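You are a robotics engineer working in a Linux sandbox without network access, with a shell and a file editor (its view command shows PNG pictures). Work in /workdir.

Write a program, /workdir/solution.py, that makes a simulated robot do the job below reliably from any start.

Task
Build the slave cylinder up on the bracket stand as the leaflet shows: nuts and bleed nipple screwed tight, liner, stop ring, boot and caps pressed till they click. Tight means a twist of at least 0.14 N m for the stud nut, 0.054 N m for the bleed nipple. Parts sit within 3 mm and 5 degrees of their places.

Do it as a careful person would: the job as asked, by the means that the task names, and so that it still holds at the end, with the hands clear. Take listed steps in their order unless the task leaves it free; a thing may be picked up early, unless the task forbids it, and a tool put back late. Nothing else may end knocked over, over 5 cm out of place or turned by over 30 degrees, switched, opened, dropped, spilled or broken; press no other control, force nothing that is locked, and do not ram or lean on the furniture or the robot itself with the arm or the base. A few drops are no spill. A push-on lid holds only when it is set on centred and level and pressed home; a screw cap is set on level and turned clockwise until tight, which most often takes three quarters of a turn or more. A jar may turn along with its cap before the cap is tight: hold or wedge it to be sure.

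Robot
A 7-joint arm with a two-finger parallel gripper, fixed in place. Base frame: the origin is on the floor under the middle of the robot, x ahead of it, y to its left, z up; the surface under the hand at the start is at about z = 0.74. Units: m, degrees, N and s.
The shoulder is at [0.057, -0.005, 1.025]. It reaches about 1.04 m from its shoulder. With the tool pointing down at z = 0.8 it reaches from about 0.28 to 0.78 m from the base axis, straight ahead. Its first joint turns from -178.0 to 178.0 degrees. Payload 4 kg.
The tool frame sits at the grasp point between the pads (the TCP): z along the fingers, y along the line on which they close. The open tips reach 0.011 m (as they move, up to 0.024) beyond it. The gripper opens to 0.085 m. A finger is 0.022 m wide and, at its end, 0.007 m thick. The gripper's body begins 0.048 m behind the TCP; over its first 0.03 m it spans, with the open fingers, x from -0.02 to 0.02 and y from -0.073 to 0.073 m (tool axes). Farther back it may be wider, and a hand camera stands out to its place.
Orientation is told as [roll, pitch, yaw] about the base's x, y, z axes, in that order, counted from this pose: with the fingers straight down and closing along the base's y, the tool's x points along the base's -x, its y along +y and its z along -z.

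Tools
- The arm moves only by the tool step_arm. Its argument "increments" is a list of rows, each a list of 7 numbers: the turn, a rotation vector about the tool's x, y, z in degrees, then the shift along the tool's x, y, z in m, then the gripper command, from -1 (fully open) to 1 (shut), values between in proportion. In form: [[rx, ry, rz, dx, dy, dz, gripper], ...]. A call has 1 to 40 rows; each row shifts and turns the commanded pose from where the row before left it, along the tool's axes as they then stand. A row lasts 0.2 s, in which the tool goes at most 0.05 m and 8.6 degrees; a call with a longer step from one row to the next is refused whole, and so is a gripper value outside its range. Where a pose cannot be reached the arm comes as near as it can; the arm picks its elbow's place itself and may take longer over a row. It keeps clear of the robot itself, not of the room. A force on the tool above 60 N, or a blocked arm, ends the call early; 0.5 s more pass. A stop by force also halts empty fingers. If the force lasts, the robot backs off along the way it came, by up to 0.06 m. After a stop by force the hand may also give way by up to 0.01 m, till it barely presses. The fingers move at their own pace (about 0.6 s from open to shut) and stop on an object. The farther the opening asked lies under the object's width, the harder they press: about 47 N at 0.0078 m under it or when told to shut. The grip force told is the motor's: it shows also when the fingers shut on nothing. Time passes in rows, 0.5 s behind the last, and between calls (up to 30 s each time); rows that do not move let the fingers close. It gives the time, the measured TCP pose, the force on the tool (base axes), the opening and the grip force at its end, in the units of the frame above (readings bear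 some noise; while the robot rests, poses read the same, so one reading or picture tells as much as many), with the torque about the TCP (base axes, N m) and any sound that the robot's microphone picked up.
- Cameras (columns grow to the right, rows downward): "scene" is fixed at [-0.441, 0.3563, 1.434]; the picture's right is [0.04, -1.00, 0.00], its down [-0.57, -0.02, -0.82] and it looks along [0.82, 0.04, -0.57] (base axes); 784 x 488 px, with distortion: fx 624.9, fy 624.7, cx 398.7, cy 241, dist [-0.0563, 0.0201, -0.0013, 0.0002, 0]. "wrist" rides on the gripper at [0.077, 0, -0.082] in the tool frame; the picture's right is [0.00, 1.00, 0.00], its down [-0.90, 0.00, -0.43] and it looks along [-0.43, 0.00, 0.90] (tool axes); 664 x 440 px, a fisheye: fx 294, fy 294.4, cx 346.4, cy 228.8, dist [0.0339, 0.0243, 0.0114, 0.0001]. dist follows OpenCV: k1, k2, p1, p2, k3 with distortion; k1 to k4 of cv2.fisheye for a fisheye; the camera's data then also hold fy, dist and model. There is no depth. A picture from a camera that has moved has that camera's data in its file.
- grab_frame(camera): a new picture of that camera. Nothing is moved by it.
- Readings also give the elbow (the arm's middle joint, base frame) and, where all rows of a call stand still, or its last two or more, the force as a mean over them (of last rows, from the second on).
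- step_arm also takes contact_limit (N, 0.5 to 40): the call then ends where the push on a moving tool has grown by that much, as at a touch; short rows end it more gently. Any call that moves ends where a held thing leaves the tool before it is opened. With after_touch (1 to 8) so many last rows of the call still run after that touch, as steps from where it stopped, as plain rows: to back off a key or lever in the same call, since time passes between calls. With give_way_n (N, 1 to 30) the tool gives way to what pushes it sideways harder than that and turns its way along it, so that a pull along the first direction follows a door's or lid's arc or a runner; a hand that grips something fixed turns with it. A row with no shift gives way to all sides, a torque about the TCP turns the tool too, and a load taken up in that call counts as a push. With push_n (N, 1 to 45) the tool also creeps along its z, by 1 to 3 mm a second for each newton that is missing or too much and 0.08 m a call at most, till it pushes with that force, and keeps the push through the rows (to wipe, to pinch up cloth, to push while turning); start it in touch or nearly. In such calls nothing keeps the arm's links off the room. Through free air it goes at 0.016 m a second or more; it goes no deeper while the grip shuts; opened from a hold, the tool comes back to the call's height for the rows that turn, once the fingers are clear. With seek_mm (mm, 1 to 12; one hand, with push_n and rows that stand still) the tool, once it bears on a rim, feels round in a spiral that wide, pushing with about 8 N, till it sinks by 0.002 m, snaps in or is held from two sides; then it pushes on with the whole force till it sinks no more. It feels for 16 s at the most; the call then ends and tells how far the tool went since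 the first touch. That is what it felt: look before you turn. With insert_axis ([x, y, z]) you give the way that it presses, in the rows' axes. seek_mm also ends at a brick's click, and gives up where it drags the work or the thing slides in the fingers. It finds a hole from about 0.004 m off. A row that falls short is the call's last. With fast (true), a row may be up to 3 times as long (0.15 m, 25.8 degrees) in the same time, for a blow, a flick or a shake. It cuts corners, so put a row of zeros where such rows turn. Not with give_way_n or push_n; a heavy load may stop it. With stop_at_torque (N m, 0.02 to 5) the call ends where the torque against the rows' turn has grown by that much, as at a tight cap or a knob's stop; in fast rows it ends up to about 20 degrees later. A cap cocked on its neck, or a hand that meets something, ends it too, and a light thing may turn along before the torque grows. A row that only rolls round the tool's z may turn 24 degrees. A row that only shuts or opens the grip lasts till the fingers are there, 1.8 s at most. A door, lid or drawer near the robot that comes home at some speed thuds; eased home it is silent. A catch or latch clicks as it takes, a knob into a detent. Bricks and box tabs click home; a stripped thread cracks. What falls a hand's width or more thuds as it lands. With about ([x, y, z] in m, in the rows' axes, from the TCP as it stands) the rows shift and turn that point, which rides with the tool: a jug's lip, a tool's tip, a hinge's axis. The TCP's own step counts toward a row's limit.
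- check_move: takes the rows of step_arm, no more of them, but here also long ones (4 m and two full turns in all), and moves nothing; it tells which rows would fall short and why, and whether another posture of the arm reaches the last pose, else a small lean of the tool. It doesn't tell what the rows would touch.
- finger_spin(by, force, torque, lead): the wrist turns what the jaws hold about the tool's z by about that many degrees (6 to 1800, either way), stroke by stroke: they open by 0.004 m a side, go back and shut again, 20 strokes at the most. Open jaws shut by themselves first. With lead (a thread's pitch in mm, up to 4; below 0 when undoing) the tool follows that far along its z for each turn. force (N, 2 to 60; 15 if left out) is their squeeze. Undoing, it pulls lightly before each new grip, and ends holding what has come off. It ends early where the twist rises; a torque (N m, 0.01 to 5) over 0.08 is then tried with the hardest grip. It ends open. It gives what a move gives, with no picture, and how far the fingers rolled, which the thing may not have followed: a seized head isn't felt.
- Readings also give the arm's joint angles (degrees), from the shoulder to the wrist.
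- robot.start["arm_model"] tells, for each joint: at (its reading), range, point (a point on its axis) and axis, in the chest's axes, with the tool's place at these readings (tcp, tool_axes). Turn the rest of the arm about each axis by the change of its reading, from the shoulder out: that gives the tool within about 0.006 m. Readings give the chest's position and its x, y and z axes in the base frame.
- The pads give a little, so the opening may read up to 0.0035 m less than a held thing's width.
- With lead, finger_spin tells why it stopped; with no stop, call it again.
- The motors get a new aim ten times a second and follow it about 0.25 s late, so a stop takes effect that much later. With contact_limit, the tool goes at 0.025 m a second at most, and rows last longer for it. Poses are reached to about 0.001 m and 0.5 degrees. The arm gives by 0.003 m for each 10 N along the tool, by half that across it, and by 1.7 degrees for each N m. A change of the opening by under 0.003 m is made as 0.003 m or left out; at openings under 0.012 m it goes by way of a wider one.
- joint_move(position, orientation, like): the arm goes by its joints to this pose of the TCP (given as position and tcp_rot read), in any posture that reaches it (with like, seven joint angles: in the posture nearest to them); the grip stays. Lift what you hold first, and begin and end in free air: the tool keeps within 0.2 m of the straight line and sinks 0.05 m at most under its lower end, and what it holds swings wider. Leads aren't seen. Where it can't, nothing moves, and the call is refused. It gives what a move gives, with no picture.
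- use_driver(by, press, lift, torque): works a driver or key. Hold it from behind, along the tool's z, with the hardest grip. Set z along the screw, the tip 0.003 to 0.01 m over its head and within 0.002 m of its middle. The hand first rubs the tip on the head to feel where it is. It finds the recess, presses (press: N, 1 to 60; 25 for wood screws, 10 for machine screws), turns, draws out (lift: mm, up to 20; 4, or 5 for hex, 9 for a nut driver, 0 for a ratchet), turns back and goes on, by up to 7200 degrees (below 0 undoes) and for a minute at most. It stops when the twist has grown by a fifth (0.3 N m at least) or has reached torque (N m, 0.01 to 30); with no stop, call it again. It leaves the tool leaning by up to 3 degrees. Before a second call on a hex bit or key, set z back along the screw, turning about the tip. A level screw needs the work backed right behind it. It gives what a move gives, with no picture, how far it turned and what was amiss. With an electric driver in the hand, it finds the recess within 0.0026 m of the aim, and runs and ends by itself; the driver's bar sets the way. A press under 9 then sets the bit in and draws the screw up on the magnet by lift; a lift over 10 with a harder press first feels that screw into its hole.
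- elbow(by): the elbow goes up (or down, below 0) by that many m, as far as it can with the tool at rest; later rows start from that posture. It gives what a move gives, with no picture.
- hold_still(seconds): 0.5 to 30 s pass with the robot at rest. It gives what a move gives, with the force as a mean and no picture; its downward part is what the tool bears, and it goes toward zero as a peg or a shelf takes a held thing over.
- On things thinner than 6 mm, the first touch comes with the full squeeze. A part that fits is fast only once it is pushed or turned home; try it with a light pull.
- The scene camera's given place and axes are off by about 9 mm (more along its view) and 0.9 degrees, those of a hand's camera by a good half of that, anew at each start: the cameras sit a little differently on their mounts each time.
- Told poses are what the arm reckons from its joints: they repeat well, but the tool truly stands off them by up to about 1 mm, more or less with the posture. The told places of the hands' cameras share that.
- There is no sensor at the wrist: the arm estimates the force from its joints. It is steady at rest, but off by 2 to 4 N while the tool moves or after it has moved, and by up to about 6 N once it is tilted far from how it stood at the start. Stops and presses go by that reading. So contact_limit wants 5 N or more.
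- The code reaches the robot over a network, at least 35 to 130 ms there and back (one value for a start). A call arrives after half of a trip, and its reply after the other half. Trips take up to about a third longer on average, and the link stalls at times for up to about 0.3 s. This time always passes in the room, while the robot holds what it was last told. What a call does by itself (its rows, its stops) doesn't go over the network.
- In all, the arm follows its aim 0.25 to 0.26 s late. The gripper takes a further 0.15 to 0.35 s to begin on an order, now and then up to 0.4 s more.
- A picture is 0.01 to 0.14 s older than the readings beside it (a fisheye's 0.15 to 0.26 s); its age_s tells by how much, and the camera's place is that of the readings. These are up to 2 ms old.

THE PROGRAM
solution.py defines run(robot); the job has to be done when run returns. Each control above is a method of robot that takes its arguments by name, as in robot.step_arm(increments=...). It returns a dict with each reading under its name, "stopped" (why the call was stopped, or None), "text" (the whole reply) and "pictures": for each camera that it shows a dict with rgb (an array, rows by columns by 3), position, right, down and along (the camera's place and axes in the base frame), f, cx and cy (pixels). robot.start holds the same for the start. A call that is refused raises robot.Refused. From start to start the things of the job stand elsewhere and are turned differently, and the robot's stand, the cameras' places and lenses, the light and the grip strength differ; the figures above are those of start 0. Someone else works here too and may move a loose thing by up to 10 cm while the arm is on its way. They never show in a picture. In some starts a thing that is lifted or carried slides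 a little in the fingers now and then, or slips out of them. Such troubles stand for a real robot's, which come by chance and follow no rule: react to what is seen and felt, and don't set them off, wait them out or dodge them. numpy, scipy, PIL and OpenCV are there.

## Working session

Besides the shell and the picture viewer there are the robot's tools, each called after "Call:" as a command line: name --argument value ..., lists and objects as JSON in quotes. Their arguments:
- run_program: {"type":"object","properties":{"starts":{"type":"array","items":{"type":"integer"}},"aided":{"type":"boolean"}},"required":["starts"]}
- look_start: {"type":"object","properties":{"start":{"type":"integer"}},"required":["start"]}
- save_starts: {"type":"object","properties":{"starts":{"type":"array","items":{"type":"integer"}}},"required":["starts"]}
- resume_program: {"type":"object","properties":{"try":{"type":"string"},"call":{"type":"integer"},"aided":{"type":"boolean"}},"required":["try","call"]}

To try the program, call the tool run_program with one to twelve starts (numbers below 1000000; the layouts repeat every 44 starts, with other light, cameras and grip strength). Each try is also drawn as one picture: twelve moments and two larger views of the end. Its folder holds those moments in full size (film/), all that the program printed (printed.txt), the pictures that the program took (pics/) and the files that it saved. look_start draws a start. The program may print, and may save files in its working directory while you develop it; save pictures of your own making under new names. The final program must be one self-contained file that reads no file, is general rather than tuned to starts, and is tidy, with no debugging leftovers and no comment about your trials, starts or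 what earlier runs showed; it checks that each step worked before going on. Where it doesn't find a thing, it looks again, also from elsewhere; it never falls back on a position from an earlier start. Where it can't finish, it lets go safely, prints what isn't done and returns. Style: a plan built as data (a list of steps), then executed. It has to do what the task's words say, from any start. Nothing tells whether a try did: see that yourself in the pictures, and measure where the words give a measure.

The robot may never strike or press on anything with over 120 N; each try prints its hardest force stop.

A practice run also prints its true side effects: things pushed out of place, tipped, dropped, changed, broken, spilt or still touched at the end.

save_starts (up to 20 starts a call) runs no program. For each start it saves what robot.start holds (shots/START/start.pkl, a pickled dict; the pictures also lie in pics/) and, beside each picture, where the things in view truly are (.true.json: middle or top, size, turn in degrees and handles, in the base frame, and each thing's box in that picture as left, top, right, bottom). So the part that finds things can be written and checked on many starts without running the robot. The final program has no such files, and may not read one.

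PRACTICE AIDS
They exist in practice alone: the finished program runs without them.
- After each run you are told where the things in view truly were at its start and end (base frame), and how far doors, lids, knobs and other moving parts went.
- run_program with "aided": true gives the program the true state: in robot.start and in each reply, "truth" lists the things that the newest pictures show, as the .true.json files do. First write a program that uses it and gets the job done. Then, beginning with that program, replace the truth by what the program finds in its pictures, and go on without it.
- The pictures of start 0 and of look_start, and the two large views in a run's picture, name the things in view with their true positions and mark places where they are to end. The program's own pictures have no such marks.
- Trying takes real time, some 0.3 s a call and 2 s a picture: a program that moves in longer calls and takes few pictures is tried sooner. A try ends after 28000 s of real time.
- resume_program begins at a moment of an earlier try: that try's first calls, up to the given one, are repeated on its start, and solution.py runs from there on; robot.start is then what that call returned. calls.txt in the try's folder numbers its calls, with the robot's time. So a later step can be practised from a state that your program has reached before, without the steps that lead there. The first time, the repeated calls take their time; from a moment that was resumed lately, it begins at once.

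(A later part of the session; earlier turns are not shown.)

```bash
cd /workdir; cat src/i_cell.py src/g_find.py
```

```text
# ---------------------------------------------------------------- getting about and looking

CAMERA = vec(78, 0, -82)
ARM_BASE = prism(Pose(), *SHOULDER[:2], 1080, 50)
SURVEY = ((-210, -60, 220, 180), (-210, -60, 220, 90), (60, -40, 170, 90),
          (300, -20, 220, 90), (400, -60, 220, 0), (300, -130, 220, -50))
SURVEY_AGAIN = ((-300, -110, 170, 130), (-130, -140, 170, 0), (-60, 20, 190, 180), (110, 20, 190, 0), (60, -170, 170, 180),
                (260, -150, 150, 180), (420, -150, 150, 90), (400, 20, 150, 90))
LOOKS = np.array([turn(heading(way) * tilt) @ axes(-Z, heading(side)) for side in range(0, 360, 15)
                  for tilt, ways in ((0, 1), (12, 8), (24, 12), (36, 12)) for way in range(0, 360, 360 // ways)])


@dataclass(eq=False)
class Part:
    """The part for a step, and what is known of it.

    seen: where it was last. mistaken: where something else was taken for it. barred: directions in which the hand
    did not get to it. sure: it was plain how it lay when it was taken. laid: the pose in which the hand then laid it down.
    handled: the hand has had it, so it may have fallen.
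    """
    step: 'Step'
    seen: Sighting = None
    mistaken: list = field(default_factory=list)
    fitted: bool = False
    barred: list = field(default_factory=list)
    sure: bool = False
    laid: Pose = None
    handled: bool = False

    @property
    def kind(self):
        return self.step.kind

    def prisms(self):
        pose, shape = self.seen.pose, self.kind.shape
        foot = pose * Pose(-Z * shape.height / 2)
        if self.kind.blocks and pose.z[2] > .9:
            return [prism(foot, *block) for block in self.kind.blocks]
        rise = abs(pose.z[2])
        run = math.sqrt(max(0, 1 - rise ** 2))
        frame = Pose(pose.t, axes(Z, pose.z + 1e-6 * X))
        top = shape.height / 2 * rise + shape.radius * run
        return [prism(frame, 0, 0, top, shape.radius * rise, shape.height / 2 * run, shape.radius * (1 - rise))]


class Cell:
    """The robot at the bench, with what it has seen of the bench."""

    def __init__(self, robot, plan):
        self.arm = Arm(robot)
        self.mount, self.wood = Pose(), 0
        self.board = self.stand = self.leaflet = None
        self.held = self.grip = self.hold = self.load = self.origin = None
        self.parts = [Part(step) for step in plan]

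    def supports(self):
        return board_prisms(self.board) + stand_prisms(self.stand)

    def prisms(self, *without):
        parts = [part for part in self.parts if part.seen and part not in without]
        return self.supports() + [self.leaflet, ARM_BASE] + [p for part in parts for p in part.prisms()]

    def mounted_edges(self, eye):
        """The edges of the stand, and of the barrel once it is on, that show from eye; all in the stand's frame."""
        points, tangents = stand_edges(eye)
        mounted = [part for part in self.parts if part.fitted]
        screens = stand_prisms(self.stand) + [p for part in mounted for p in part.prisms()]
        sight = self.stand(points[:, None] + unit(eye - points)[:, None] * np.arange(4, 130, 6)[:, None])
        shown = np.maximum(*distances(sight, screens)).min(0).reshape(len(points), -1).min(1) > -.3
        edges = [(points[shown], tangents[shown])]
        for pose in (self.stand.inverse() * part.seen.pose for part in mounted if part.kind is BARREL):
            points, tangents = BARREL.shape.outline(pose.local(eye))
            shown = pose(points)[:, 2] > BRACKET_TOP
            edges.append((pose(points[shown]), tangents[shown] @ pose.R.T))
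        return joined(edges)

    def look(self):
        view = View(self.arm.picture(), self.arm.pose, self.arm.gap, self.mount)
        view.board, view.wood = self.board, self.wood
        return view

    def holding(self):
        return self.arm.squeeze > 1.2 and 2 < self.arm.gap < self.grip.width + 2.5

    def go(self, *goals, **options):
        """Moves through the goals, and goes on where the robot takes a thing for lost that is not."""
        arm = self.arm
        for rest in (goals, *[goals[-1:]] * 3):
            if arm.move(*rest, **options):
                return
            if 'left the tool' not in arm.stopped or self.held and not self.holding():
                break
        raise Trouble(f'a move was stopped: {arm.stopped}')

    def arrives(self, goal, opening=None):
        """Goes to a pose in free air, directly or else by way of a pose high over the bench. False if there is no way."""
        high = Pose(vec(*self.stand.t[:2], BOARD_LEVEL + 300), axes(-Z, -self.stand.t * (1, 1, 0)))
        return self.cross(goal, opening) or self.cross(high) and self.cross(goal, opening)

    def travel(self, goal, opening=None):
        if not self.arrives(goal, opening):
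            raise Trouble('there is no clear way')

    def cross(self, goal, opening=None):
        """Goes to a pose by the lowest way that clears everything and that the robot accepts. False if there is none."""
        arm, prisms, start = self.arm, self.prisms(), self.arm.aim
        gaps = np.linspace(arm.gap, arm.gap if opening is None else opening, 5)
        arrival = (goal,) if opening is None else (opening, goal)

        def clear(poses, gaps, margin):
            return all(clearance(pose, gap, prisms, self.load) > margin for pose in poses for gap in set(gaps))

        def straight(low, high, gap):
            count = math.ceil(max(norm(high.t - low.t) / 8, angle(high.x, low.x) / 4, angle(high.z, low.z) / 3, 1))
            margin = min(4, clearance(low, gap, prisms, self.load) - .5)
            return clear((between(low, high, (k + 1) / count) for k in range(count)), [gap], margin)

        if (norm(goal.t - start.t) < 70 and max(angle(goal.x, start.x), angle(goal.z, start.z)) < 20
                and clear([start], gaps, 3) and straight(start, goal, gaps[-1])):
            self.go(*arrival, still=2)
            return True
        for height in BOARD_LEVEL + vec(0, 75, 110, 145, 180, 220, 270, 330):
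            up, over = raised(start, height), raised(goal, height)
            if up is None or over is None:
                continue
            first, last = posture(up), posture(over)
            count = math.ceil((abs(last - first) / (2, 2, 3, 3, 5, 5, 10)).max()) + 2
            if (clear(map(tool_pose, np.linspace(first, last, count)), gaps[:1], 18) and clear([over], gaps, 6)
                    and straight(start, up, gaps[0]) and straight(goal, over, gaps[-1])):
                if norm(up.t - start.t) > 1:
                    self.go(up)
                if arm.swing(over):
                    self.go(*arrival, still=2)
                    return True
                start = arm.aim
        return False

    def viewpoint(self, target, side=None, standoff=55., past=()):
        """A tool pose that shows the target from near, the camera toward side if that is given; None if it is hidden."""
        options, prisms, screens = [], self.prisms(), self.prisms(*past)
        tilts = np.degrees(np.arccos(np.minimum(1, -LOOKS[:, 2, 2])))
        toward = unit(LOOKS @ (CAMERA - Z * standoff))
        costs = tilts / 25 + np.arccos(np.clip(LOOKS[:, :, 0] @ self.arm.aim.x, -1, 1)) / 3
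        if side is not None:
            costs += 5 * np.arccos(np.clip(toward @ unit(side), -1, 1))
        for farther in (0, 20, 45, 80, 130, 200):
            options += [(cost + farther / 25, R, standoff + farther) for cost, R in zip(costs, LOOKS)]
        for _, R, distance in sorted(options, key=lambda option: option[0]):
            pose = Pose(target - R[:, 2] * distance, R)
            if (posture(pose) is not None and in_sight(pose(CAMERA), target, screens)
                    and clearance(pose, WIDE, prisms, self.load) > 12):
                return pose
        return None

    def look_down(self, frame, x, y, height, side):
        """A picture from high above a place of the frame, the camera toward side."""
        pose = raised(Pose(frame((x, y, height)), axes(-Z, frame.R @ heading(side))), 0)
        if pose is None:
            pose = raised(Pose(frame((x, y, height)), axes(-Z, frame.R @ heading(side / 2))), 0)
        if self.leaflet:
            self.travel(pose, WIDE if self.load is None else None)
        elif self.arm.swing(pose):
            self.go(WIDE, pose)
        else:
            raise Trouble('there is no way to a view of the bench')
        return self.look()

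    def survey(self):
        """Finds the stand, calibrates the camera on board and stand, and looks for all parts."""
        arm = self.arm
        stand, _ = locate_stand(View(arm.reply['pictures']['wrist'], arm.pose, arm.gap, self.mount))
        for attempt in range(6):
            side = min((0, 180), key=lambda b: angle(stand.R @ heading(b), arm.pose.x))
            view = self.look_down(stand, 30, -60, 280, side)
            expected, (stand, share) = stand, locate_stand(view)
            if share > .15 and norm(stand.t - expected.t) < 40:
                break
            if share < .1:
                stand = Pose((*heading(50 - 50 * (attempt % 3))[:2] * 550, BOARD_LEVEL), turn(Z * (-40 - 50 * (attempt % 3))))
        else:
            raise Trouble('the stand is not to be seen')
        views = [view] + [self.look_down(stand, *place) for place in SURVEY]
        self.mount, self.board, self.stand = calibrate(views, self.mount, None, stand)
        if min(match(views, board_edges, self.board), match(views, stand_edges, self.stand)) < .45:
            raise Trouble('board and stand do not fit their outlines')
        self.wood = wood_colour(views, self.board)
        for view in views:
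            view.board, view.wood = self.board, self.wood
        self.leaflet = locate_leaflet(views, self.board)
        for part in sorted(self.parts, key=lambda part: PLAINEST_FIRST.index(part.kind)):
            part.seen = self.search(part, views)

    def move_stand(self, stand):
        for part in self.parts:
            if part.fitted:
                part.seen.pose = stand * self.stand.inverse() * part.seen.pose
        self.stand = stand

    def find_stand(self):
        """Looks for the stand anew from high above."""
        for side in (0, 180, 90, -90):
            view = self.look_down(self.stand, 30, -60, 280, side)
            stand = sought(view, self.mounted_edges, locate_stand(view)[0], 15)
            if match([view], self.mounted_edges, stand) > .4:
                return self.move_stand(stand + Z * (self.board.t[2] - stand.t[2]))
        raise Trouble('the stand is not to be seen')

    def search(self, part, views):
        """The best sighting of the part in the views, on a holder or else anywhere, at a place that no other part takes."""
        kind, supports, found = part.kind, self.supports(), []
        taken = [p for other in self.parts if other is not part and other.seen for p in other.prisms()] + [self.leaflet]

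        def free(place):
            return np.maximum(*distances(place, taken)).min() > -1 and all(norm((place - old)[:2]) > 15 for old in part.mistaken)

        def leads(patch):
            peaks = colour_peaks(kind, patch, views, self.board, supports, 14)
            if part.handled:
                low = colour_peaks(kind, patch, views, self.board, beneath(supports, BOARD_LEVEL), 14)
                peaks += [peak for peak in low if all(norm(peak[0] - other[0]) > 4 for other in peaks)]
            peaks = sorted((peak for peak in peaks if free(peak[0] - 3 * Z)), key=lambda peak: -peak[1])
            peaks = peaks[:20 if kind.shape.radius < 10 else 7]
            return [(10, *peak) for peak in peaks] + [(10 + kind.shape.height / 3, *peak) for peak in peaks[:1]]

        def examined(place, reach):
            showing = sorted((view for view in views if view.sees(place)), key=lambda view: norm(view.pose.t - place))
            showing = [view for view in showing if not part.handled or in_sight(view.pose.t, place, supports + taken)] or showing
            return showing and examine(kind, showing[:3], place, reach, supports, None, part.handled)

        for place in (self.board(holder) + Z * kind.shape.height / 2 for holder in kind.holders):
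            seen = free(place) and examined(place, 3)
            if seen and seen.quality > kind.plain and norm(seen.pose.t - place) < 2.5:
                return seen
        places, enough = leads(kind.patch), 2 * kind.plain + .05
        if kind is ROD and part.handled:  # it has most likely toppled
            places, enough = [(35, *lead[1:]) for lead in leads((0, 4, 6))[:3]] + places, .45
        for reach, peak, colour in places:
            seen = examined(peak, reach)
            if seen and seen.quality > kind.plain - .1 and (not part.handled or free(seen.pose.t)):
                found.append((seen.quality + 2 * colour + min(1, seen.score / 50), seen))
                if seen.quality > enough and seen.score > 25:
                    break
        return max(found, key=lambda pair: pair[0], default=(0, None))[1]

    def find(self, part):
        """Looks for a part: around its last place, then all over the bench from two sets of viewpoints."""
        rounds = [SURVEY, SURVEY_AGAIN]
        if part.seen:
            x, y, _ = self.board.local(part.seen.pose.t)
            rounds.insert(0, [(x, min(y, 0), 150, side) for side in (0, 90, 180)])
        part.seen = None
        for places in rounds:
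            views = [self.look_down(self.board, *place) for place in places]
            part.seen = self.search(part, views)
            if part.seen:
                return
        part.mistaken = []
        raise Lost(f'the {part.kind.name} is not to be seen')

    def inspect(self, part):
        """Looks at a part from near, and from more sides till it is plain how it rests. False if it is not there."""
        kind, views, seen = part.kind, [], None
        along = unit(part.seen.pose.z * (1, 1, 0) + 1e-3 * self.arm.aim.x)
        first = None if part.seen.attitude == 'standing' else along + Z
        for side in (first, Z - along, np.cross(along, Z) + Z / 2, np.cross(Z, along) + Z / 2):
            top = part.seen.pose.t + Z * max(0, kind.shape.height / 2 - 15)
            pose = self.viewpoint(top, side, 45, past=[part])
            if pose is None or not self.arrives(pose, WIDE):
                continue
            views.append(self.look())
            seen = examine(kind, views, part.seen.pose.t, 6, self.supports(), part.laid, part.handled)
            if seen.quality >= kind.plain:
                part.seen = seen
                if seen.lead > 10 and (len(views) > 1 or seen.attitude == 'standing' and not on_bracket(seen.pose.t)):
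                    break
            elif len(views) > 1 and seen.quality < kind.plain - .15:
                break
        return seen is part.seen

    def locate(self, part):
        """Makes sure where a part is and how it rests."""
        for searched in range(5):
            if part.seen and part.seen.attitude != 'fallen':
                if self.inspect(part):
                    return
                if searched:
                    part.mistaken.append(part.seen.pose.t)
            part.laid = None
            self.find(part)
        raise Lost(f'the {part.kind.name} is not to be made out')


# ---------------------------------------------------------------- finding the parts

@dataclass
class Sighting:
    """A part's pose as fitted to pictures: score sums the evidence, quality is its mean, lead is over other attitudes."""
    pose: Pose
    attitude: str
    score: float = 0.
    quality: float = 0.
    lead: float = 0.


FREEDOM = {'standing': moves(0, 1, 5), 'lying': lambda pose: np.vstack([moves(0, 1, 5)(pose), [0, 0, 0, *pose.z]]),
           'leaning': moves(0, 1, 2, 3, 4, 5)}


def rate(shape, views, pose, shifts=np.zeros((1, 3))):
    """The evidence of the views for the shape at this pose after each shift, and the edge points in sight."""
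    score = count = 0
    for view in views:
        points, tangents = shape.outline(pose.local(view.pose.t))
        evidence, seen = view.support(pose(points), tangents @ pose.R.T, shifts)
        score, count = score + evidence, count + seen
    return score, count


def broad(supports):
    """The supports without the small holders."""
    return [p for p in supports if p[5] + min(p[6:8]) > 30]


def beneath(supports, height):
    """The supports without those that stand far above this height: a part may lie under them."""
    return [p for p in supports if p[2] < height + 30]


def likeness(kind, tones):
    """How like a part's colour these tones are, from 0 to 1."""
    redness, blueness, darkest, brightest = kind.tone
    off = norm((tones[..., :2] - (redness, blueness)) * (1, .45)) / math.hypot(redness, .45 * blueness)
    return np.exp(-3 * off ** 2) * (tones[..., 2] > darkest) * (tones[..., 2] < brightest)


def colour_peaks(kind, patch, views, board, supports, count):
    """The places where the views show most of a patch of the part's colour and size: (place, how much)."""
    box, pixel = (-480, 560, -280, 190), 2.5
    places, like, weight = board(grid(box, pixel)), 0, .3
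    beside, above = distances(places, broad(supports))
    inner, outer, height = patch
    places[..., 2] += height - np.where(beside < 0, above, np.inf).min(0).reshape(places.shape[:2])
    for view in views:
        tones, shown = plan_view(view, view.tones, places)
        shown = shown * np.minimum(1, (300 / norm(places - view.pose.t)) ** 4)
        like, weight = like + shown * likeness(kind, tones), weight + shown
    radius = norm(grid((-outer - 10, outer + 11, -outer - 10, outer + 11), pixel))
    spot, rest = (radius >= inner) & (radius <= outer), (radius < inner - 4) | ((radius > outer + 4) & (radius < outer + 10))
    response = cv2.filter2D(like / weight, -1, spot / spot.sum() - rest / rest.sum())
    peaks = []
    for _ in range(count):
        peak = places[np.unravel_index(response.argmax(), response.shape)]
        if response.max() > .05:
            peaks.append((peak, response.max()))
        response[norm(places - peak) < 10 + outer / 2] = 0
    return peaks


def attitudes(kind, place, reach, supports):
    """The ways in which a part may rest within reach of this place: (attitude, pose)."""
    shape = kind.shape
    beside, above = (column[:, 0] for column in distances(place * (1, 1, 0), supports if shape.height < 30 else broad(supports)))
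    floor = max(-above[beside < -shape.radius - 8])
    levels = {round(level, 1) for level in -above[beside < reach] if floor - .1 < level < BOARD_LEVEL + BRACKET_TOP + 1}
    ends = (0, 180) if kind.ends else (0,)
    ways = [('standing', level, tilt, 0) for level in levels for tilt in ends]
    if kind.rolls:
        ways += [('lying', level, 90, way) for level in levels for way in range(0, 180 * len(ends), 15)]
    ways += [('leaning', level, tilt, way) for level in levels for tilt in kind.rocks for way in range(0, 360, 30)]
    if ((beside < shape.radius + 8) & (-above > floor + 1)).any():
        ways += [('leaning', floor, tilt - end, way) for tilt in kind.leans for end in ends for way in range(0, 360, 24)]
    for attitude, level, tilt, way in ways:
        for spin in kind.spins if attitude == 'standing' or shape.wire else (90,):
            R = turn(Z * way) @ turn(Y * tilt) @ turn(Z * spin)
            yield attitude, Pose((*place[:2], level - (shape.hull @ R[2]).min()), R)


def on_bracket(place):
    return -15 < place[2] - BOARD_LEVEL - BRACKET_TOP < 25


def tumbled(kind, views, place, shifts):
    """The likeliest sightings of a part that may lie at any tilt and height, as it does when it has fallen on the bracket."""
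    shape = kind.shape
    step = 15 if kind.keyed else np.clip(250 / max(shape.radius, shape.height / 2), 7, 22)
    turns = [turn(heading(way) * tilt) @ turn(Z * spin)
             for tilt in np.arange(0, 46 if kind.keyed else 181 if kind.ends else 91, step) for spin in kind.spins[::2]
             for way in np.linspace(0, 360, 2 + int(360 / step * math.sin(math.radians(tilt))))[1:]]
    turns.sort(key=lambda R: -sum(rate(shape, [view], Pose(place, R), shifts)[0].max() for view in views[:2 - kind.keyed]))
    shifts = (shifts + Z * np.arange(-12, 12.1, 1.2)[:, None, None]).reshape(-1, 3)
    for R in turns[:24]:
        scores, _ = rate(shape, views, Pose(place, R), shifts)
        yield Sighting(Pose(place + shifts[scores.argmax()], R), 'leaning', scores.max())


def rests(shape, pose, supports):
    """Whether a shape at this pose has a support under its middle and does not lie in the board or the stand."""
    hull = pose(shape.hull)
    beside, above = distances((*pose.t[:2], hull[:, 2].min()), supports)
    return ((beside < 4) & (abs(above) < 4)).any() and np.maximum(*distances(hull, broad(supports))).min() > -4


def right_way_round(kind, views, pose):
    """The evidence of the views that the part's hollow end is where this pose has it: that end shows darker than its rim."""
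    score = 0
    for view, end in itertools.product(views, (-1, 1) if kind.mouth else ()):
        radius, hollow_end = kind.mouth
        rings = [circle(Z * end * kind.shape.height / 2, radius * share, 16)[0] for share in (.25, .5, .7, 1.25)]
        if end * unit(view.pose.t - pose.t) @ pose.z > .3 and view.sees(pose(vec(*rings))).mean() > .95:
            light = np.log(view.sample(view.project(pose(vec(*rings)))).clip(0).sum(2) + 20)
            score += 20 * end * hollow_end * np.clip(np.median(light[3]) - np.percentile(light[:3], 20) - .3, -.1, .5)
    return score


def coloured(kind, views, pose):
    """How much of a slender part's colour the views show along its axis, from 0 to 1."""
    axis = pose(Z * kind.shape.height * np.linspace(-.4, .4, 12)[:, None])
    shown = [tones[seen] for tones, seen in (plan_view(view, view.tones, axis[None]) for view in views)]
    return likeness(kind, np.vstack(shown)).sum() / max(1, sum(map(len, shown)))


def refine(shape, views, attitude, pose):
    """Fits a pose to the views; with several views the fit allows for a little error in their height."""
    pose, rise = fit_pose(views, shape.outline, pose, FREEDOM[attitude], (3, 2, 2)), 0
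    if len(views) > 1 and attitude != 'leaning':
        rise = np.clip(fit_pose(views, shape.outline, pose, moves(0, 1, 2), (3, 2)).t[2] - pose.t[2], -1, 1)
        pose = fit_pose(views, shape.outline, pose + Z * rise, FREEDOM[attitude], (2, 2))
    score, count = rate(shape, views, pose)
    return Sighting(pose + -Z * max(0, rise - .3), attitude, score[0], score[0] / max(count, 25))


def examine(kind, views, place, reach, supports, expected=None, fallen=False):
    """The best of all ways in which the part may rest within reach of this place; one like the expected pose is favoured."""
    pixel = min(norm(view.pose.t - place) for view in views) / 200
    shifts, trials = grid((-reach, reach + .1, -reach, reach + .1), pixel).reshape(-1, 3), []
    supports = beneath(supports, place[2]) if fallen else supports
    for attitude, pose in attitudes(kind, place, reach, supports):
        scores, _ = rate(kind.shape, views, pose, shifts)
        trials.append(Sighting(pose + shifts[scores.argmax()], attitude, scores.max()))
    trials = [trial for trial in trials if rests(kind.shape, trial.pose, supports)]
    if fallen and len(views) > 1 and on_bracket(place):
        trials += tumbled(kind, views, place, shifts)
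    trials.sort(key=lambda trial: -trial.score)
    if not trials:
        return Sighting(Pose(place), 'standing', quality=-1)

    def alike(first, second):
        apart = angle(first.x, second.x) if kind.keyed else angle(first.z, second.z)
        return (apart if kind.ends or kind.keyed else min(apart, 180 - apart)) < 35

    others = [trial for trial in trials if not alike(trial.pose, trials[0].pose)]
    fits = [refine(kind.shape, views, trial.attitude, trial.pose) for trial in trials[:5] + others[:3]]
    for fit in fits:
        fit.score -= (3 + .08 * abs(fit.score)) * (fit.attitude == 'leaning')
        fit.score += right_way_round(kind, views, fit.pose) + 10 * bool(expected and alike(fit.pose, expected))
    best = max(fits, key=lambda fit: fit.score)
    best.quality -= .1 * (fallen and on_bracket(best.pose.t))
    if fallen and (kind is NIPPLE or kind is ROD and best.attitude != 'standing'):
        best.quality += np.interp(coloured(kind, views, best.pose), (.06, .16, .4), (-.8, 0, .12))
    best.lead = best.score - max([fit.score for fit in fits if not alike(fit.pose, best.pose)], default=-99)
    return best
```

```bash
cd /workdir; cat dev/hook.py dev/e31.py dev/mk.sh dev/d3.py dev/lib.py; cat src/b_arm.py; ls runs | tail -30
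```

```text
# ---- dev hook: records pictures and a log
import pickle as _pk, time as _tm, traceback as _tb, copy as _cp
np.set_printoptions(suppress=True,linewidth=200,precision=1)
_TAG=['']; _C=[None]; _N=[0]; _PIC=[0]
_TRUE={'gasket':'flange gasket','liner':'steel liner','barrel':'cylinder barrel','washer':'thick washer','nut':'stud nut','spring':'return spring','cup seal':'cup seal','piston':'cylinder piston','stop ring':'brass stop ring','bleed nipple':'bleed nipple','red cap':'red dust cap','rod':'clutch rod','boot':'rubber boot','blue tip':'blue rod tip'}
def _log(*a):
    with open('log.txt','a') as f: print('%4d %6.0f'%(_N[0],_C[0].arm.reply['t'] if _C[0] else 0),*a,file=f)
def _tip(c):
    a=c.arm; return 'tip %s tilt %.0f gap %.1f sq %.0f F %s %s %s'%(c.stand.local(a.pose((0,0,tip_reach(a.gap)))) if c.stand else '',tilt(a.pose),a.gap,a.squeeze,a.force,(a.stopped or '')[12:40],'')
def _truth(c,kind):
    return ['%s %s %s'%(c.stand.local(vec(*t['centre'])*1000),t['tilt'],t['yaw']) for t in (getattr(c,'truth',None) or []) if t['name']==_TRUE[kind.name]]
_init=Cell.__init__
def _init2(self,robot,plan):
    class P:
        Refused=robot.Refused; start=robot.start
        def __getattr__(s,n):
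            f=getattr(robot,n)
            def g(**k):
                _N[0]+=1
                try: r=f(**k)
                except robot.Refused as e: _log('   ! refused',n,e); _N[0]-=1; raise
                if n!='grab_frame' and (r.get('heard') or (r.get('stopped') and 'changed by as much' not in r['stopped'])): _log('   !',n,r.get('stopped'),r.get('heard'))
                return r
            return g
    _init(self,P(),plan); _C[0]=self
Cell.__init__=_init2
_look=Cell.look
def _look2(self):
    r=self.arm.robot.grab_frame(camera='wrist'); p=dict(r['pictures']['wrist'])
    self.arm.picture=lambda: r['pictures']['wrist']
    v=_look(self); p['rgb']=cv2.imencode('.png',p['rgb'])[1]
    st=dict(mount=(self.mount.t,self.mount.R),wood=self.wood,board=self.board and (self.board.t,self.board.R),stand=self.stand and (self.stand.t,self.stand.R),parts=[(q.kind.name,q.seen and (q.seen.pose.t,q.seen.pose.R,q.seen.attitude),q.fitted) for q in self.parts],hold=self.held and (self.held.kind.name,self.hold.t,self.hold.R))
    with open('data.pkl','ab') as f: _pk.dump(dict(name=_TAG[0],pic=p,t=self.arm.pose.t,R=self.arm.pose.R,gap=self.arm.gap,truth=r.get('truth'),q=self.arm.joints,time=self.arm.reply['t'],state=st,call=_N[0]),f)
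    self.truth=r.get('truth'); _PIC[0]+=1
    return v
Cell.look=_look2
def _save(c):
    pp=lambda p:p and (p.t,p.R)
    _pk.dump(dict(mount=pp(c.mount),board=pp(c.board),stand=pp(c.stand),leaflet=c.leaflet,wood=c.wood,aim=pp(c.arm.aim),opening=c.arm.opening,parts=[(q.seen and (pp(q.seen.pose),q.seen.attitude),q.fitted) for q in c.parts]),open('state%04d.pkl'%_N[0],'wb'))
def _restore(robot,path):
    d=_pk.load(open(path,'rb')); P=lambda p:p and Pose(*p); c=Fitter(robot,PLAN); _N[0]=int(path[-8:-4])
    c.mount,c.board,c.stand,c.leaflet,c.wood,c.arm.aim,c.arm.opening=P(d['mount']),P(d['board']),P(d['stand']),d['leaflet'],d['wood'],P(d['aim']),d['opening']
    for q,(s,seat) in zip(c.parts,d['parts']): q.seen,q.fitted=s and Sighting(P(s[0]),s[1]),seat
    return c
def _wrap(name,info=None):
    f=getattr(Fitter,name)
    def g(self,*a,**k):
        part=a[0] if a and hasattr(a[0],'kind') else None; old=_TAG[0]
        if part: _TAG[0]=f'{name} {part.kind.name}'
        t0=_tm.process_time()
        try: r=f(self,*a,**k)
        except Trouble as e:
            if not getattr(e,'told',0): _log('TROUBLE',_TAG[0],e,'|',_tip(self),'pic',_PIC[0]-1,_truth(self,part.kind) if part and self.stand else ''); e.told=1
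            raise
        finally: _TAG[0]=old
        if name not in('locate','bring','check','check_hold'): _log(name,part.kind.name if part else '',info(self,r,*a) if info else _tip(self),'cpu %.0f'%(_tm.process_time()-t0),'pic',_PIC[0]-1)
        if name in('fit','survey'): _save(self)
        return r
    g.__name__=name; setattr(Fitter,name,g)
def _near(c,part,p):
    T=[t for t in (getattr(c,'truth',None) or []) if t['name']==_TRUE[part.kind.name]]
    if not T: return None,''
    t=min(T,key=lambda t:norm(vec(*t['centre'])*1000-p)); return vec(*t['centre'])*1000-p,t['tilt']
def _seen(c,r,part,*a):
    s=part.seen
    return '%s %s %s tilt %.0f q %.2f lead %.0f err %s %s'%(r,s.attitude,c.stand.local(s.pose.t),angle(s.pose.z,Z),s.quality,s.lead,*_near(c,part,s.pose.t)) if s else 'none'
def _inhand(c):
    if not c.held: return ''
    exp=c.arm.pose*c.hold.inverse(); d,t=_near(c,c.held,exp.t)
    if d is None: return 'INHAND ?'
    d=d-exp.R@{'gasket':vec(0,0,0),'barrel':vec(2,3,0)}.get(c.held.kind.name,Z*0)
    return 'INHAND %s tilt %s/%.0f%s'%(d@c.arm.pose.R,t,angle(exp.z,Z),' SLID' if norm(d)>2.8 or abs(t-angle(exp.z,Z))>4 else '')
def _gr(c,g,part,grip,goal):
    return 'skew%d '%grip.skew+'cost %.1f tilt %.0f->%.0f open %.0f drop %.1f'%(g.cost,tilt(part.seen.pose*g.hold),tilt(g.release*g.hold),g.opening,g.release.t[2]-goal.poses[0].t[2]) if g else None
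for _n,_i in dict(survey=lambda *a:'',find=_seen,inspect=_seen,grasp_for=_gr,take=None,set_in=None,set_down=None,press=None,screw=None,sink=None,check=lambda *a:'',fit=lambda *a:'',free_hand=None,find_stand=lambda c,*a:c.board.local(c.stand.t),lay_anew=lambda *a:'',locate=lambda *a:'',bring=lambda *a:'',
    straighten=lambda c,r,p:r,level=None,nudge=None,check_hold=lambda c,*a:_inhand(c),bear_down=None,height_over_seat=lambda c,r,p,s:'dz %d q %.2f true %s %s'%(*r,*_near(c,p,c.seat(p).t)),push=lambda c,r,*a:'%s short %.1f F %s'%(c.arm.clicked,r,c.arm.force),
    work_in=lambda c,r,g,s,*a:'short %.1f of %.1f '%(c.arm.pose.t[2]-g.t[2],s)+_tip(c),lower=lambda c,r,*a:'short %.1f '%r+_tip(c),take_bearings=lambda c,r,p,v:'%s stand %s match %.2f seat %s %s'%(r,c.board.local(c.stand.t),match([v],c.mounted_edges,c.stand),c.stand.local(c.seat(p).t)-p.step.seat.t,_inhand(c))).items():
    if hasattr(Fitter,_n): _wrap(_n,_i)
SEEN,SUNK=Fitter.check,Fitter.sink
for _s in PLAN: _s.finish=[functools.partial(getattr(Fitter,x.func.__name__),**x.keywords) if hasattr(x,'func') else getattr(Fitter,x.__name__) for x in _s.finish]
def _part(f,kind): return [p for p in f.parts if p.kind is kind][0]

def _all(f,tag):
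    for t in f.truth or []:
        if t['name'] in('cup seal','cylinder piston','return spring','cylinder barrel'): _log('   truth',tag,t['name'],f.stand.local(vec(*t['centre'])*1000),t['tilt'],t['yaw'])
def _down(f,tag,h=150):
    b=f.fitted(BARREL).seen.pose.t
    R=turn(f.stand.y*0)@axes(-Z,f.stand.R@heading(90))
    cam=Pose(Z*0,R)(CAMERA); f.travel(Pose(vec(*(b-cam)[:2],BOARD_LEVEL+h),R),WIDE); f.look(); _all(f,tag)
def run(robot):
    t=robot.start['t']
    if t>800:
        f=_restore(robot,'/workdir/runs/066_start113/state0287.pkl'); arm=f.arm; arm.aim=arm.pose; arm.opening=arm.gap
        p=_part(f,PISTON); p.seen=Sighting(f.seat(p)+Z*12,'standing'); p.handled=True
        f.height_over_seat(p,None); _all(f,'first'); _down(f,'down')
        b=f.fitted(BARREL); mouth=b.seen.pose.t+Z*(BARREL.shape.height/2-4); _log('barrel',f.stand.local(b.seen.pose.t))
        tool=f.upright(mouth,[0],range(0,360,15),*f.parts); f.travel(tool+Z*12,0); F=arm.force
        for k in range(12):
            arm.move(arm.aim+Z*-1.5,still=2); _log('push',_tip(f),arm.force-F)
            if (arm.force-F)[2]>16: break
        f.go(tool+Z*38); f.height_over_seat(p,None); _all(f,'pushed')
        tool=f.upright(mouth,[24.6,40],range(0,360,15),p); f.travel(tool+Z*30,40); f.lower(tool); f.go(16,still=2); _log('grip',_tip(f))
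        arm.move(arm.aim+Z*45,step=4); _log('lifted',_tip(f)); f.look(); _all(f,'lifted')
        R=arm.aim.R; cam=Pose(Z*0,R)(CAMERA); f.go(Pose(vec(*(b.seen.pose.t-cam)[:2],arm.aim.t[2]),R),still=2); f.look(); _all(f,'bore')
        return
    st='066_start115/state0224' if t<400 else '066_start116/state0180'
    f=_restore(robot,f'/workdir/runs/{st}.pkl'); f.arm.aim=f.arm.pose; f.arm.opening=f.arm.gap
    p=[q for q in f.parts if not q.fitted][0]; p.handled=True; f.origin=p.seen.pose
    p.seen=Sighting(Pose(f.stand((-228.2,-187.8,6.5) if t<400 else (-246.4,-181.3,30.5)),turn(Y*90)),'lying')
    try:
        f.go(WIDE); _log('false one',f.inspect(p))
        p.seen=Sighting(Pose((278,554,752) if t<400 else (*(vec(*robot.start['position'])*1000)[:2],752)),'fallen')
        f.bring(p); f.check(p) if 0 else None; f.look(); _log(_truth(f,NUT))
    except Trouble as e: print(e)
#!/bin/bash
# mk.sh extra.py : src/a..  + extra -> solution.py
cd /workdir; cat "$@" > solution.py; python3 -c "import ast;ast.parse(open('solution.py').read())"
from lib import *
KN={k.name:k for k in PLAINEST_FIRST}
PP=lambda p:p and Pose(*p[:2])
def recs(run):
    f=open(glob.glob(f'/workdir/runs/{run}*/data.pkl')[0] if not os.path.exists(f'/workdir/runs/{run}/data.pkl') else f'/workdir/runs/{run}/data.pkl','rb'); E=[]
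    while f.peek(1): E.append(pickle.load(f))
    return E
def view(e,mount=None):
    p=dict(e['pic']); p['rgb']=cv2.imdecode(p['rgb'],1); s=e['state']
    v=View(p,Pose(e['t'],e['R']),e['gap'],mount or PP(s['mount'])); v.board,v.wood=PP(s['board']),s['wood']; v.truth=e['truth']; v.stand=PP(s['stand']); return v
def over(e,k=1):
    v=view(e); im=v.rgb.clip(0,255).astype(np.uint8).copy(); im=cv2.resize(im,None,fx=k,fy=k,interpolation=cv2.INTER_CUBIC); pr=lambda P:(v.project(P)+.5)*k-.5
    if v.stand:
        for o,p in ((stand_edges,v.stand),(board_edges,v.board)): dots(im,pr(p(o(p.local(v.pose.t))[0])),(0,255,0),.7)
    for n,s,seat in e['state']['parts']:
        if s: p=PP(s); P=p(KN[n].shape.outline(p.local(v.pose.t))[0]); dots(im,pr(P[v.sees(P)]),(255,0,255),.6)
    cv2.putText(im,e['name'],(5,15),0,.5,(255,255,0),1); return im
def sheet(ims,cols,path='/workdir/pics/t.png'):
    ims=ims+[ims[0]*0]*(-len(ims)%cols); cv2.imwrite(path,np.vstack([np.hstack(ims[i:i+cols]) for i in range(0,len(ims),cols)])[...,::-1])
def cell(e):
    s=e['state']; c=Fitter.__new__(Fitter); c.mount,c.board,c.stand,c.wood,c.load=PP(s['mount']),PP(s['board']),PP(s['stand']),s['wood'],None
    c.leaflet=slab(c.board,-560,620,300,500,240)
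    c.parts=[Part(st,q and Sighting(PP(q),q[2]),[],seat) for st,(n,q,seat) in zip(PLAN,s['parts'])]
    return c
if __name__=='__main__':
    ims=[]
    for a in sys.argv[1:]:
        r,ks=a.split(':'); E=recs(r); ims+=[over(E[int(k)]) for k in ks.split(',')]
    sheet(ims,min(3 if len(ims)>4 else 2,len(ims)))
import glob,pickle,json,sys,time,os
exec(''.join(open(f).read() for f in sorted(glob.glob('/workdir/src/*.py'))))
from mont import mont
np.set_printoptions(suppress=True,linewidth=200,precision=2)
def truth0(s):
    th={}
    for c in('scene','wrist'):
        for t in json.load(open(f'/workdir/shots/{s%44}/pics/000_{c}.true.json'))['things']: th[(t['name'],tuple(t.get('centre',[])))]=t
    return list(th.values())
def true_board(s):
    g=[t for t in truth0(s) if 'gasket' in t['name']][0]; R=turn(Z*g['yaw']); o=vec(*g['centre'])*1000-R@vec(-303,35,0)
    o=R@(np.round(R.T@o/50)*50); return Pose((o[0],o[1],752),R)
def blocks_on(v,im,blocks,proj):
    for b in blocks:
        for i,j in itertools.combinations(range(8),2):
            if bin(i^j).count('1')==1:
                q=proj(v.tool(np.linspace(b[i],b[j],8))); cv2.polylines(im,[(q*16).astype(np.int32)],False,(255,0,255),1,cv2.LINE_AA,4)
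CAM=Pose((77,0,-82),np.array([[0,1,0],[-.9023,0,-.4311],[-.4311,0,.9023]]).T)
def load(d):
    """views of a dataset run: list of (name, picture, tool, gap, truth)"""
    out=[]
    if os.path.exists(d+'/data.pkl'):
        f=open(d+'/data.pkl','rb'); E=[]
        while f.peek(1):
            e=pickle.load(f); E+=e if isinstance(e,list) else [e]
        for e in E:
            p=dict(e['pic']); p['rgb']=cv2.imdecode(p['rgb'],1); out.append((e['name'],p,Pose(e['t'],e['R']),e['gap'],e.get('truth')))
        return out
    for f in sorted(glob.glob(d+'/pics/*_wrist.json'))[1:]:
        j=json.load(open(f)); j['rgb']=cv2.imread(f[:-4]+'png')[...,::-1]
        v=View(j,Pose(),85,Pose()); out.append((f[-14:-11],j,v.told*CAM.inverse(),85.,None))
    return out
def draw(v,im,pts,col=(255,0,255),k=1):
    for q in v.project(pts): cv2.circle(im,tuple(((q+.5)*k*16-8).astype(int).tolist()),12,col,-1,cv2.LINE_AA,4)
def cal(s): return [Pose(t,R) for t,R in pickle.load(open('/workdir/dev/cal.pkl','rb'))[s]]
def crop(v,c,size,out,im=None):
    """pinhole-like crop about point c, size mm wide"""
    q=v.project(c); r=size/2/norm(c-v.pose.t)*v.focal[0]; k=out/(2*r)
    M=np.array([[k,0,out/2-k*q[0]],[0,k,out/2-k*q[1]]])
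    return cv2.warpAffine(v.rgb if im is None else im,M,(out,out),flags=cv2.INTER_CUBIC).clip(0,255).astype(np.uint8),(lambda P:v.project(P)*k+M[:,2])
def dots(im,q,col=(255,0,255),r=1):
    for p in q: cv2.circle(im,tuple((p*16).astype(int).tolist()),int(r*16),col,-1,cv2.LINE_AA,4)
def load3(names,d='/workdir/runs/009_start3'):
    out=[]
    for n in names:
        e=pickle.load(open(f'{d}/{n}.pkl','rb')); out.append((n,e['pic'],Pose(e['p']*1000,e['R']),e['o']['finger_gap']*1000,None))
    return out
def draw_prisms(im,pr,prisms,foot=752,col=(255,0,255)):
    for x,y,top,c,s,r,a,b,sl in prisms:
        if a>600 or b>600: continue
        A=np.arange(0,361,10); P=np.array([heading(k)*r+vec(a*np.sign(math.cos(math.radians(k+1))),b*np.sign(math.sin(math.radians(k+1))),0) for k in A])
        P=np.vstack([np.linspace(p,q,8) for p,q in zip(P,np.roll(P,-1,0))])
        z=np.minimum(top,740+sl*(P[:,1]+b)) if sl else top
        W=P@np.array([[c,s,0],[-s,c,0],[0,0,1]])+(x,y,0); W[:,2]=z
        cv2.polylines(im,[(pr(W)*16).astype(np.int32)],False,col,1,cv2.LINE_AA,4)
TRUE={'gasket':'flange gasket','liner':'steel liner','barrel':'cylinder barrel','washer':'thick washer','nut':'stud nut','spring':'return spring','cup seal':'cup seal','piston':'cylinder piston','stop ring':'brass stop ring','bleed nipple':'bleed nipple','red cap':'red dust cap','rod':'clutch rod','boot':'rubber boot','blue tip':'blue rod tip'}
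def survey_views(s,d=None):
    m,b,st=cal(s); D=load(d or f'/workdir/runs/019_start{s}'); n=8 if s==32 else 7
    V=[View(p,t,g,m) for _,p,t,g,_ in D[n-7:n]]; w=wood_colour(V,b)
    def mk(e):
        v=View(e[1],e[2],e[3],m); v.board,v.wood=b,w; return v
    for v in V: v.board,v.wood=b,w
    return V,b,st,D[n:],mk
# ---------------------------------------------------------------- arm and hand

SHOULDER = vec(60, 0, 1024.8)
UPPER_ARM, FOREARM, WRIST_TO_TCP = 420.8, 314.3, 309.5
JOINT_LIMITS = vec(172, 122, 172, 141, 172, 114, 172)
FINGERS_DOWN = np.diag([-1., 1, -1])
WIDE = 85.


def tip_reach(gap):
    """How far the finger tips stand beyond the TCP at this opening."""
    return 57.15 * math.sqrt(1 - (gap / 114.3 - .1028) ** 2) - 33.2


def joint_angles(pose, swivel=0.):
    """The joint angles for a tool pose, the elbow that far from its top place; None out of reach."""
    wrist = pose.t - WRIST_TO_TCP * pose.z - SHOULDER
    span = norm(wrist)
    bend = (span ** 2 - UPPER_ARM ** 2 - FOREARM ** 2) / (2 * UPPER_ARM * FOREARM)
    if not -1 < bend < .95:
        return None
    along = wrist / span
    up = turn(along * swivel) @ unit(Z - along * along[2])
    lift = math.acos((UPPER_ARM ** 2 + span ** 2 - FOREARM ** 2) / (2 * UPPER_ARM * span))
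    upper = along * math.cos(lift) + up * math.sin(lift)
    side = 1 if upper[:2] @ along[:2] > 0 else -1
    q = [bearing(side * upper), side * angle(upper, Z)]
    R = turn(Z * q[0]) @ turn(Y * q[1])
    for link in (wrist - UPPER_ARM * upper, pose.z):
        q += [-bearing(link @ R), angle(link @ R, Z)]
        R = R @ turn(-Z * q[-2]) @ turn(Y * q[-1])
    q = vec(*q, -bearing(-pose.x @ R))
    return q if (abs(q) < JOINT_LIMITS).all() else None


def posture(pose):
    """The joint angles for a pose with the elbow as high as the joints allow, or None."""
    for swivel in (0, 15, -15, 30, -30):
        q = joint_angles(pose, swivel)
        if q is not None:
            return q
    return None


def tool_pose(q):
    """The tool pose at these joint angles."""
    R, t = np.eye(3), SHOULDER
    for roll, bend, length in zip(q[0:6:2] * (1, -1, -1), q[1:6:2], (UPPER_ARM, FOREARM, WRIST_TO_TCP)):
        R = R @ turn(Z * roll) @ turn(Y * bend)
        t = t + length * R[:, 2]
    return Pose(t, R @ turn(Z * (180 - q[6])))


def hand_blocks(gap):
    """The hand at this opening, as convex blocks of 8 corners each, in the tool frame."""
    tip, inner = tip_reach(gap), gap / 2

    def block(front, back):
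        return vec(*[(x, y, z) for z, x0, x1, y0, y1 in (front, back) for x in (x0, x1) for y in (y0, y1)])

    finger = [block((tip, -11, 11, inner, inner + 7), (tip - 38, -11, 11, inner, inner + 7)),
              block((tip - 12, -8, 8, inner + 7, inner + 10), (tip - 38, -8, 8, inner + 7, inner + 14)),
              block((tip - 37, -18, 18, inner + 1, inner + 15), (tip - 52, -19, 19, inner - 4, inner + 32)),
              block((tip - 50, -19, 19, inner - 4, inner + 32), (-72, -20, 20, 8, 66 + inner / 6))]
    return finger + [b * (1, -1, 1) for b in finger] + [
        block((-48, -20, 20, -20, 20), (-78, -20, 20, -40, 40)),
        block((-78, -38, 38, -68, 68), (-140, -42, 42, -45, 45)),
        block((-70, 58, 100, -24, 24), (-125, 30, 115, -24, 24)),
        block((-140, -75, 75, -50, 50), (-360, -55, 55, -55, 55))]


def grip_order(gap):
    return float(np.clip(1 - 2 * gap / WIDE, -1, 1))


class Arm:
    """Moves the robot and keeps its last readings, the pose it was sent to and the opening asked."""

    def __init__(self, robot):
        self.robot, self.clicked = robot, False
        self.read(robot.start)
        self.aim, self.opening = self.pose, self.gap

    def read(self, reply):
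        self.reply = reply
        R = Rotation.from_euler('xyz', reply['tcp_rot'], degrees=True).as_matrix() @ FINGERS_DOWN
        self.pose = Pose(vec(*reply['position']) * 1000, R)
        self.joints = vec(*reply['joint angles'])
        self.force = vec(*reply['ft_force'])
        self.gap, self.squeeze = reply['finger_gap'] * 1000, reply['grasp_force']
        self.stopped = reply['stopped'] or ''
        self.clicked |= any(sound in (reply.get('heard') or '') for sound in ('snap', 'click'))

    def rows(self, start, goal, opening, step=48., degrees=8.4):
        """The rows of a straight move."""
        spin = Rotation.from_matrix(start.R.T @ goal.R).as_rotvec(degrees=True)
        if norm(spin[:2]) < 1e-3 and norm(goal.t - start.t) < 1:
            degrees = 23.9
        count = max(1, math.ceil(max(norm(goal.t - start.t) / step, norm(spin) / degrees)))
        shift = (goal.t - start.t) / count / 1000
        return [[*(spin / count).tolist(), *(shift @ start.R @ turn(spin * k / count)).tolist(), grip_order(opening)]
                for k in range(count)]

    def move(self, *goals, step=48., still=0, **options):
        """Goes through the goals in turn: a pose is a straight move, a number an opening of the jaws."""
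        rows, at = [], self.aim
        for goal in goals:
            if isinstance(goal, Pose):
                rows += self.rows(at, goal, self.opening, step)
                at = goal
            else:
                self.opening = goal
                rows += self.rows(at, at, goal)
        rows += self.rows(at, at, self.opening) * still
        for first in range(0, len(rows), 40):
            self.read(self.robot.step_arm(increments=rows[first:first + 40], **options))
            if self.stopped:
                at = self.pose
                break
        self.aim = at
        return not self.stopped

    def swing(self, goal, joints=None, halvings=2):
        """Goes to a pose by the joints, which also puts the elbow back on top; in halves where the way is refused.
        False if no way is found."""
        joints = posture(goal) if joints is None else joints
        if joints is None or halvings < 0:
            return False
        rpy = roll_pitch_yaw(goal.R @ FINGERS_DOWN)
        try:
            self.read(self.robot.joint_move(position=(goal.t / 1000).tolist(), orientation=rpy, like=joints.tolist()))
        except self.robot.Refused:
            half = (self.joints + joints) / 2
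            return self.swing(tool_pose(half), half, halvings - 1) and self.swing(goal, joints, halvings - 1)
        self.aim = self.pose if self.stopped else goal
        if self.stopped:
            raise Trouble(f'a move was stopped: {self.stopped}')
        return True

    def picture(self):
        return self.robot.grab_frame(camera='wrist')['pictures']['wrist']


062_start103
062_start104
062_start105
062_start106
062_start107
062_start108
062_start109
062_start110
062_start111
064_start106
065_start112
065_start113
065_start114
065_start115
065_start116
065_start117
065_start118
065_start119
065_start120
065_start121
065_start122
065_start123
066_start113
066_start115
066_start116
067_start115
068_start116
069_start116
070_start115
071_start113
```

```bash
cd /workdir; ls runs/066_start113 | head -40; grep -n -E "spring|seal" runs/066_start113/log.txt | cut -c1-220; cat runs/070_start115/log.txt | cut -c1-200
```

```text
calls.txt
data.pkl
film
film.png
log.txt
pics
printed.txt
solution.py
state0021.pkl
state0041.pkl
state0084.pkl
state0105.pkl
state0124.pkl
state0146.pkl
state0205.pkl
state0243.pkl
state0266.pkl
state0287.pkl
state0378.pkl
state0416.pkl
state0452.pkl
state0485.pkl
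state0564.pkl
state0600.pkl
state0633.pkl
96: 247    665 inspect spring True standing [ 278.2 -161.    17.2] tilt 0 q 0.75 lead 75 err [1.3 0.2 0. ] 0 cpu 0 pic 38
97: 247    665 grasp_for spring skew0 cost 1.2 tilt 0->0 open 36 drop 65.8 cpu 1 pic 38
99: 254    680 take spring tip [ 279.1 -161.4   51.6] tilt 0 gap 23.7 sq 16 F [-2.6  2.2 -2.4]   cpu 0 pic 39
100: 258    687 take_bearings spring True stand [0.1 0.1 0. ] match 0.52 seat [-0. -0.  0.] INHAND [0.8 0.1 0.7] tilt 0/0 cpu 0 pic 40
103: 262    697 set_in spring tip [ 85.9  -3.5 132.6] tilt 0 gap 29.7 sq 0 F [-2.4  1.9  0.2]   cpu 0 pic 40
107: 266    710 sink spring tip [ 85.7  -3.8 139.7] tilt 0 gap 0.0 sq 44 F [-1.6  0.9  0.2]   cpu 0 pic 40
108: 266    710 fit spring  cpu 2 pic 40
109: 269    715 inspect cup seal True standing [265.  -37.9   5. ] tilt 0 q 1.06 lead 24 err [0.4 0.8 0.2] 0 cpu 0 pic 41
110: 269    715 grasp_for cup seal skew0 cost 2.7 tilt 0->0 open 36 drop 38.7 cpu 4 pic 41
112: 276    729 take cup seal tip [264.7 -37.7  26.5] tilt 0 gap 20.7 sq 5 F [-1.5  0.8 -1.4]   cpu 0 pic 42
113: 280    733 take_bearings cup seal True stand [0.1 0.4 0. ] match 0.45 seat [-0. -0.  0.] INHAND [ 0.3 -0.1 -0.7] tilt 0/0 cpu 0 pic 43
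116: 284    742 set_in cup seal tip [ 86.2  -3.7 115.1] tilt 0 gap 30.4 sq 0 F [-1.1  0.9 -0.4]   cpu 0 pic 43
120: 287    749 sink cup seal tip [ 85.4  -3.7 117.6] tilt 0 gap 0.0 sq 44 F [-3.3  0.7 -1.4]   cpu 0 pic 43
121: 287    749 fit cup seal  cpu 4 pic 43
 226    310    ! refused joint_move it found no way there; nothing moved
 227    316    ! refused joint_move it found no way there; nothing moved
 227    316    ! refused joint_move it found no way there; nothing moved
 228    317    ! refused joint_move it found no way there; nothing moved
 228    317    ! refused joint_move it found no way there; nothing moved
 229    319    ! refused joint_move it found no way there; nothing moved
 230    320    ! refused joint_move it found no way there; nothing moved
 230    320    ! refused joint_move it found no way there; nothing moved
 231    322    ! refused joint_move it found no way there; nothing moved
 232    323    ! refused joint_move it found no way there; nothing moved
 232    323    ! refused joint_move it found no way there; nothing moved
 232    323    ! refused joint_move it found no way there; nothing moved
 233    324    ! refused joint_move it found no way there; nothing moved
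 233    324    ! refused joint_move it found no way there; nothing moved
 233    324    ! refused joint_move it found no way there; nothing moved
 235    338    ! refused joint_move it found no way there; nothing moved
 236    347    ! refused joint_move it found no way there; nothing moved
 237    351    ! refused joint_move it found no way there; nothing moved
 237    351    ! refused joint_move it found no way there; nothing moved
 237    351    ! refused joint_move it found no way there; nothing moved
 237    351    ! refused joint_move it found no way there; nothing moved
 238    352    ! refused joint_move it found no way there; nothing moved
 238    352    ! refused joint_move it found no way there; nothing moved
 238    352    ! refused joint_move it found no way there; nothing moved
 239    354    ! refused joint_move it found no way there; nothing moved
 239    354    ! refused joint_move it found no way there; nothing moved
 239    354    ! refused joint_move it found no way there; nothing moved
 240    355    ! refused joint_move it found no way there; nothing moved
 240    355    ! refused joint_move it found no way there; nothing moved
 240    355    ! refused joint_move it found no way there; nothing moved
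 248    378    ! refused joint_move it found no way there; nothing moved
 248    378    ! refused joint_move it found no way there; nothing moved
 249    382    ! refused joint_move it found no way there; nothing moved
 250    383    ! refused joint_move it found no way there; nothing moved
 250    383    ! refused joint_move it found no way there; nothing moved
 251    387    ! refused joint_move it found no way there; nothing moved
 252    388    ! refused joint_move it found no way there; nothing moved
 252    388    ! refused joint_move it found no way there; nothing moved
 252    388    ! refused joint_move it found no way there; nothing moved
 253    389    ! refused joint_move it found no way there; nothing moved
 253    389    ! refused joint_move it found no way there; nothing moved
 254    392    ! refused joint_move it found no way there; nothing moved
 256    402    ! refused joint_move it found no way there; nothing moved
 257    411    ! refused joint_move it found no way there; nothing moved
 258    415    ! refused joint_move it found no way there; nothing moved
 258    415    ! refused joint_move it found no way there; nothing moved
 258    415    ! refused joint_move it found no way there; nothing moved
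 258    415    ! refused joint_move it found no way there; nothing moved
 259    417    ! refused joint_move it found no way there; nothing moved
 259    417    ! refused joint_move it found no way there; nothing moved
 259    417    ! refused joint_move it found no way there; nothing moved
 260    418    ! refused joint_move it found no way there; nothing moved
 260    418    ! refused joint_move it found no way there; nothing moved
 260    418    ! refused joint_move it found no way there; nothing moved
 261    419    ! refused joint_move it found no way there; nothing moved
 261    419    ! refused joint_move it found no way there; nothing moved
 261    419    ! refused joint_move it found no way there; nothing moved
 260    419 inspect nut False lying [-228.2 -187.8    6.5] tilt 90 q 0.00 lead 0 err [22.1 74.4  4.4] 0 cpu 2 pic 1
 260    419 false one False
 269    439 find nut None standing [-94.4 -10.7  13.7] tilt 0 q 0.45 lead 61 err [-0.7 -0.1 -0.8] 0 cpu 8 pic 4
 272    450 inspect nut True standing [-95.  -10.5  14. ] tilt 0 q 0.83 lead 28 err [-0.5 -0.7 -1.1] 0 cpu 0 pic 5
 272    450 grasp_for nut skew0 cost 2.5 tilt 0->0 open 25 drop 6.0 cpu 2 pic 5
 276    464 TROUBLE take nut the nut is no longer where it was | tip [-101.6  -14.2   34.9] tilt 0 gap 24.8 sq 0 F [-0.4 -1.3  0.3]   pic 6 ['[-94.8 -11.3  12.9] 0 15.0', '[-265.2 -119.6   10.9] 0 -45
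```

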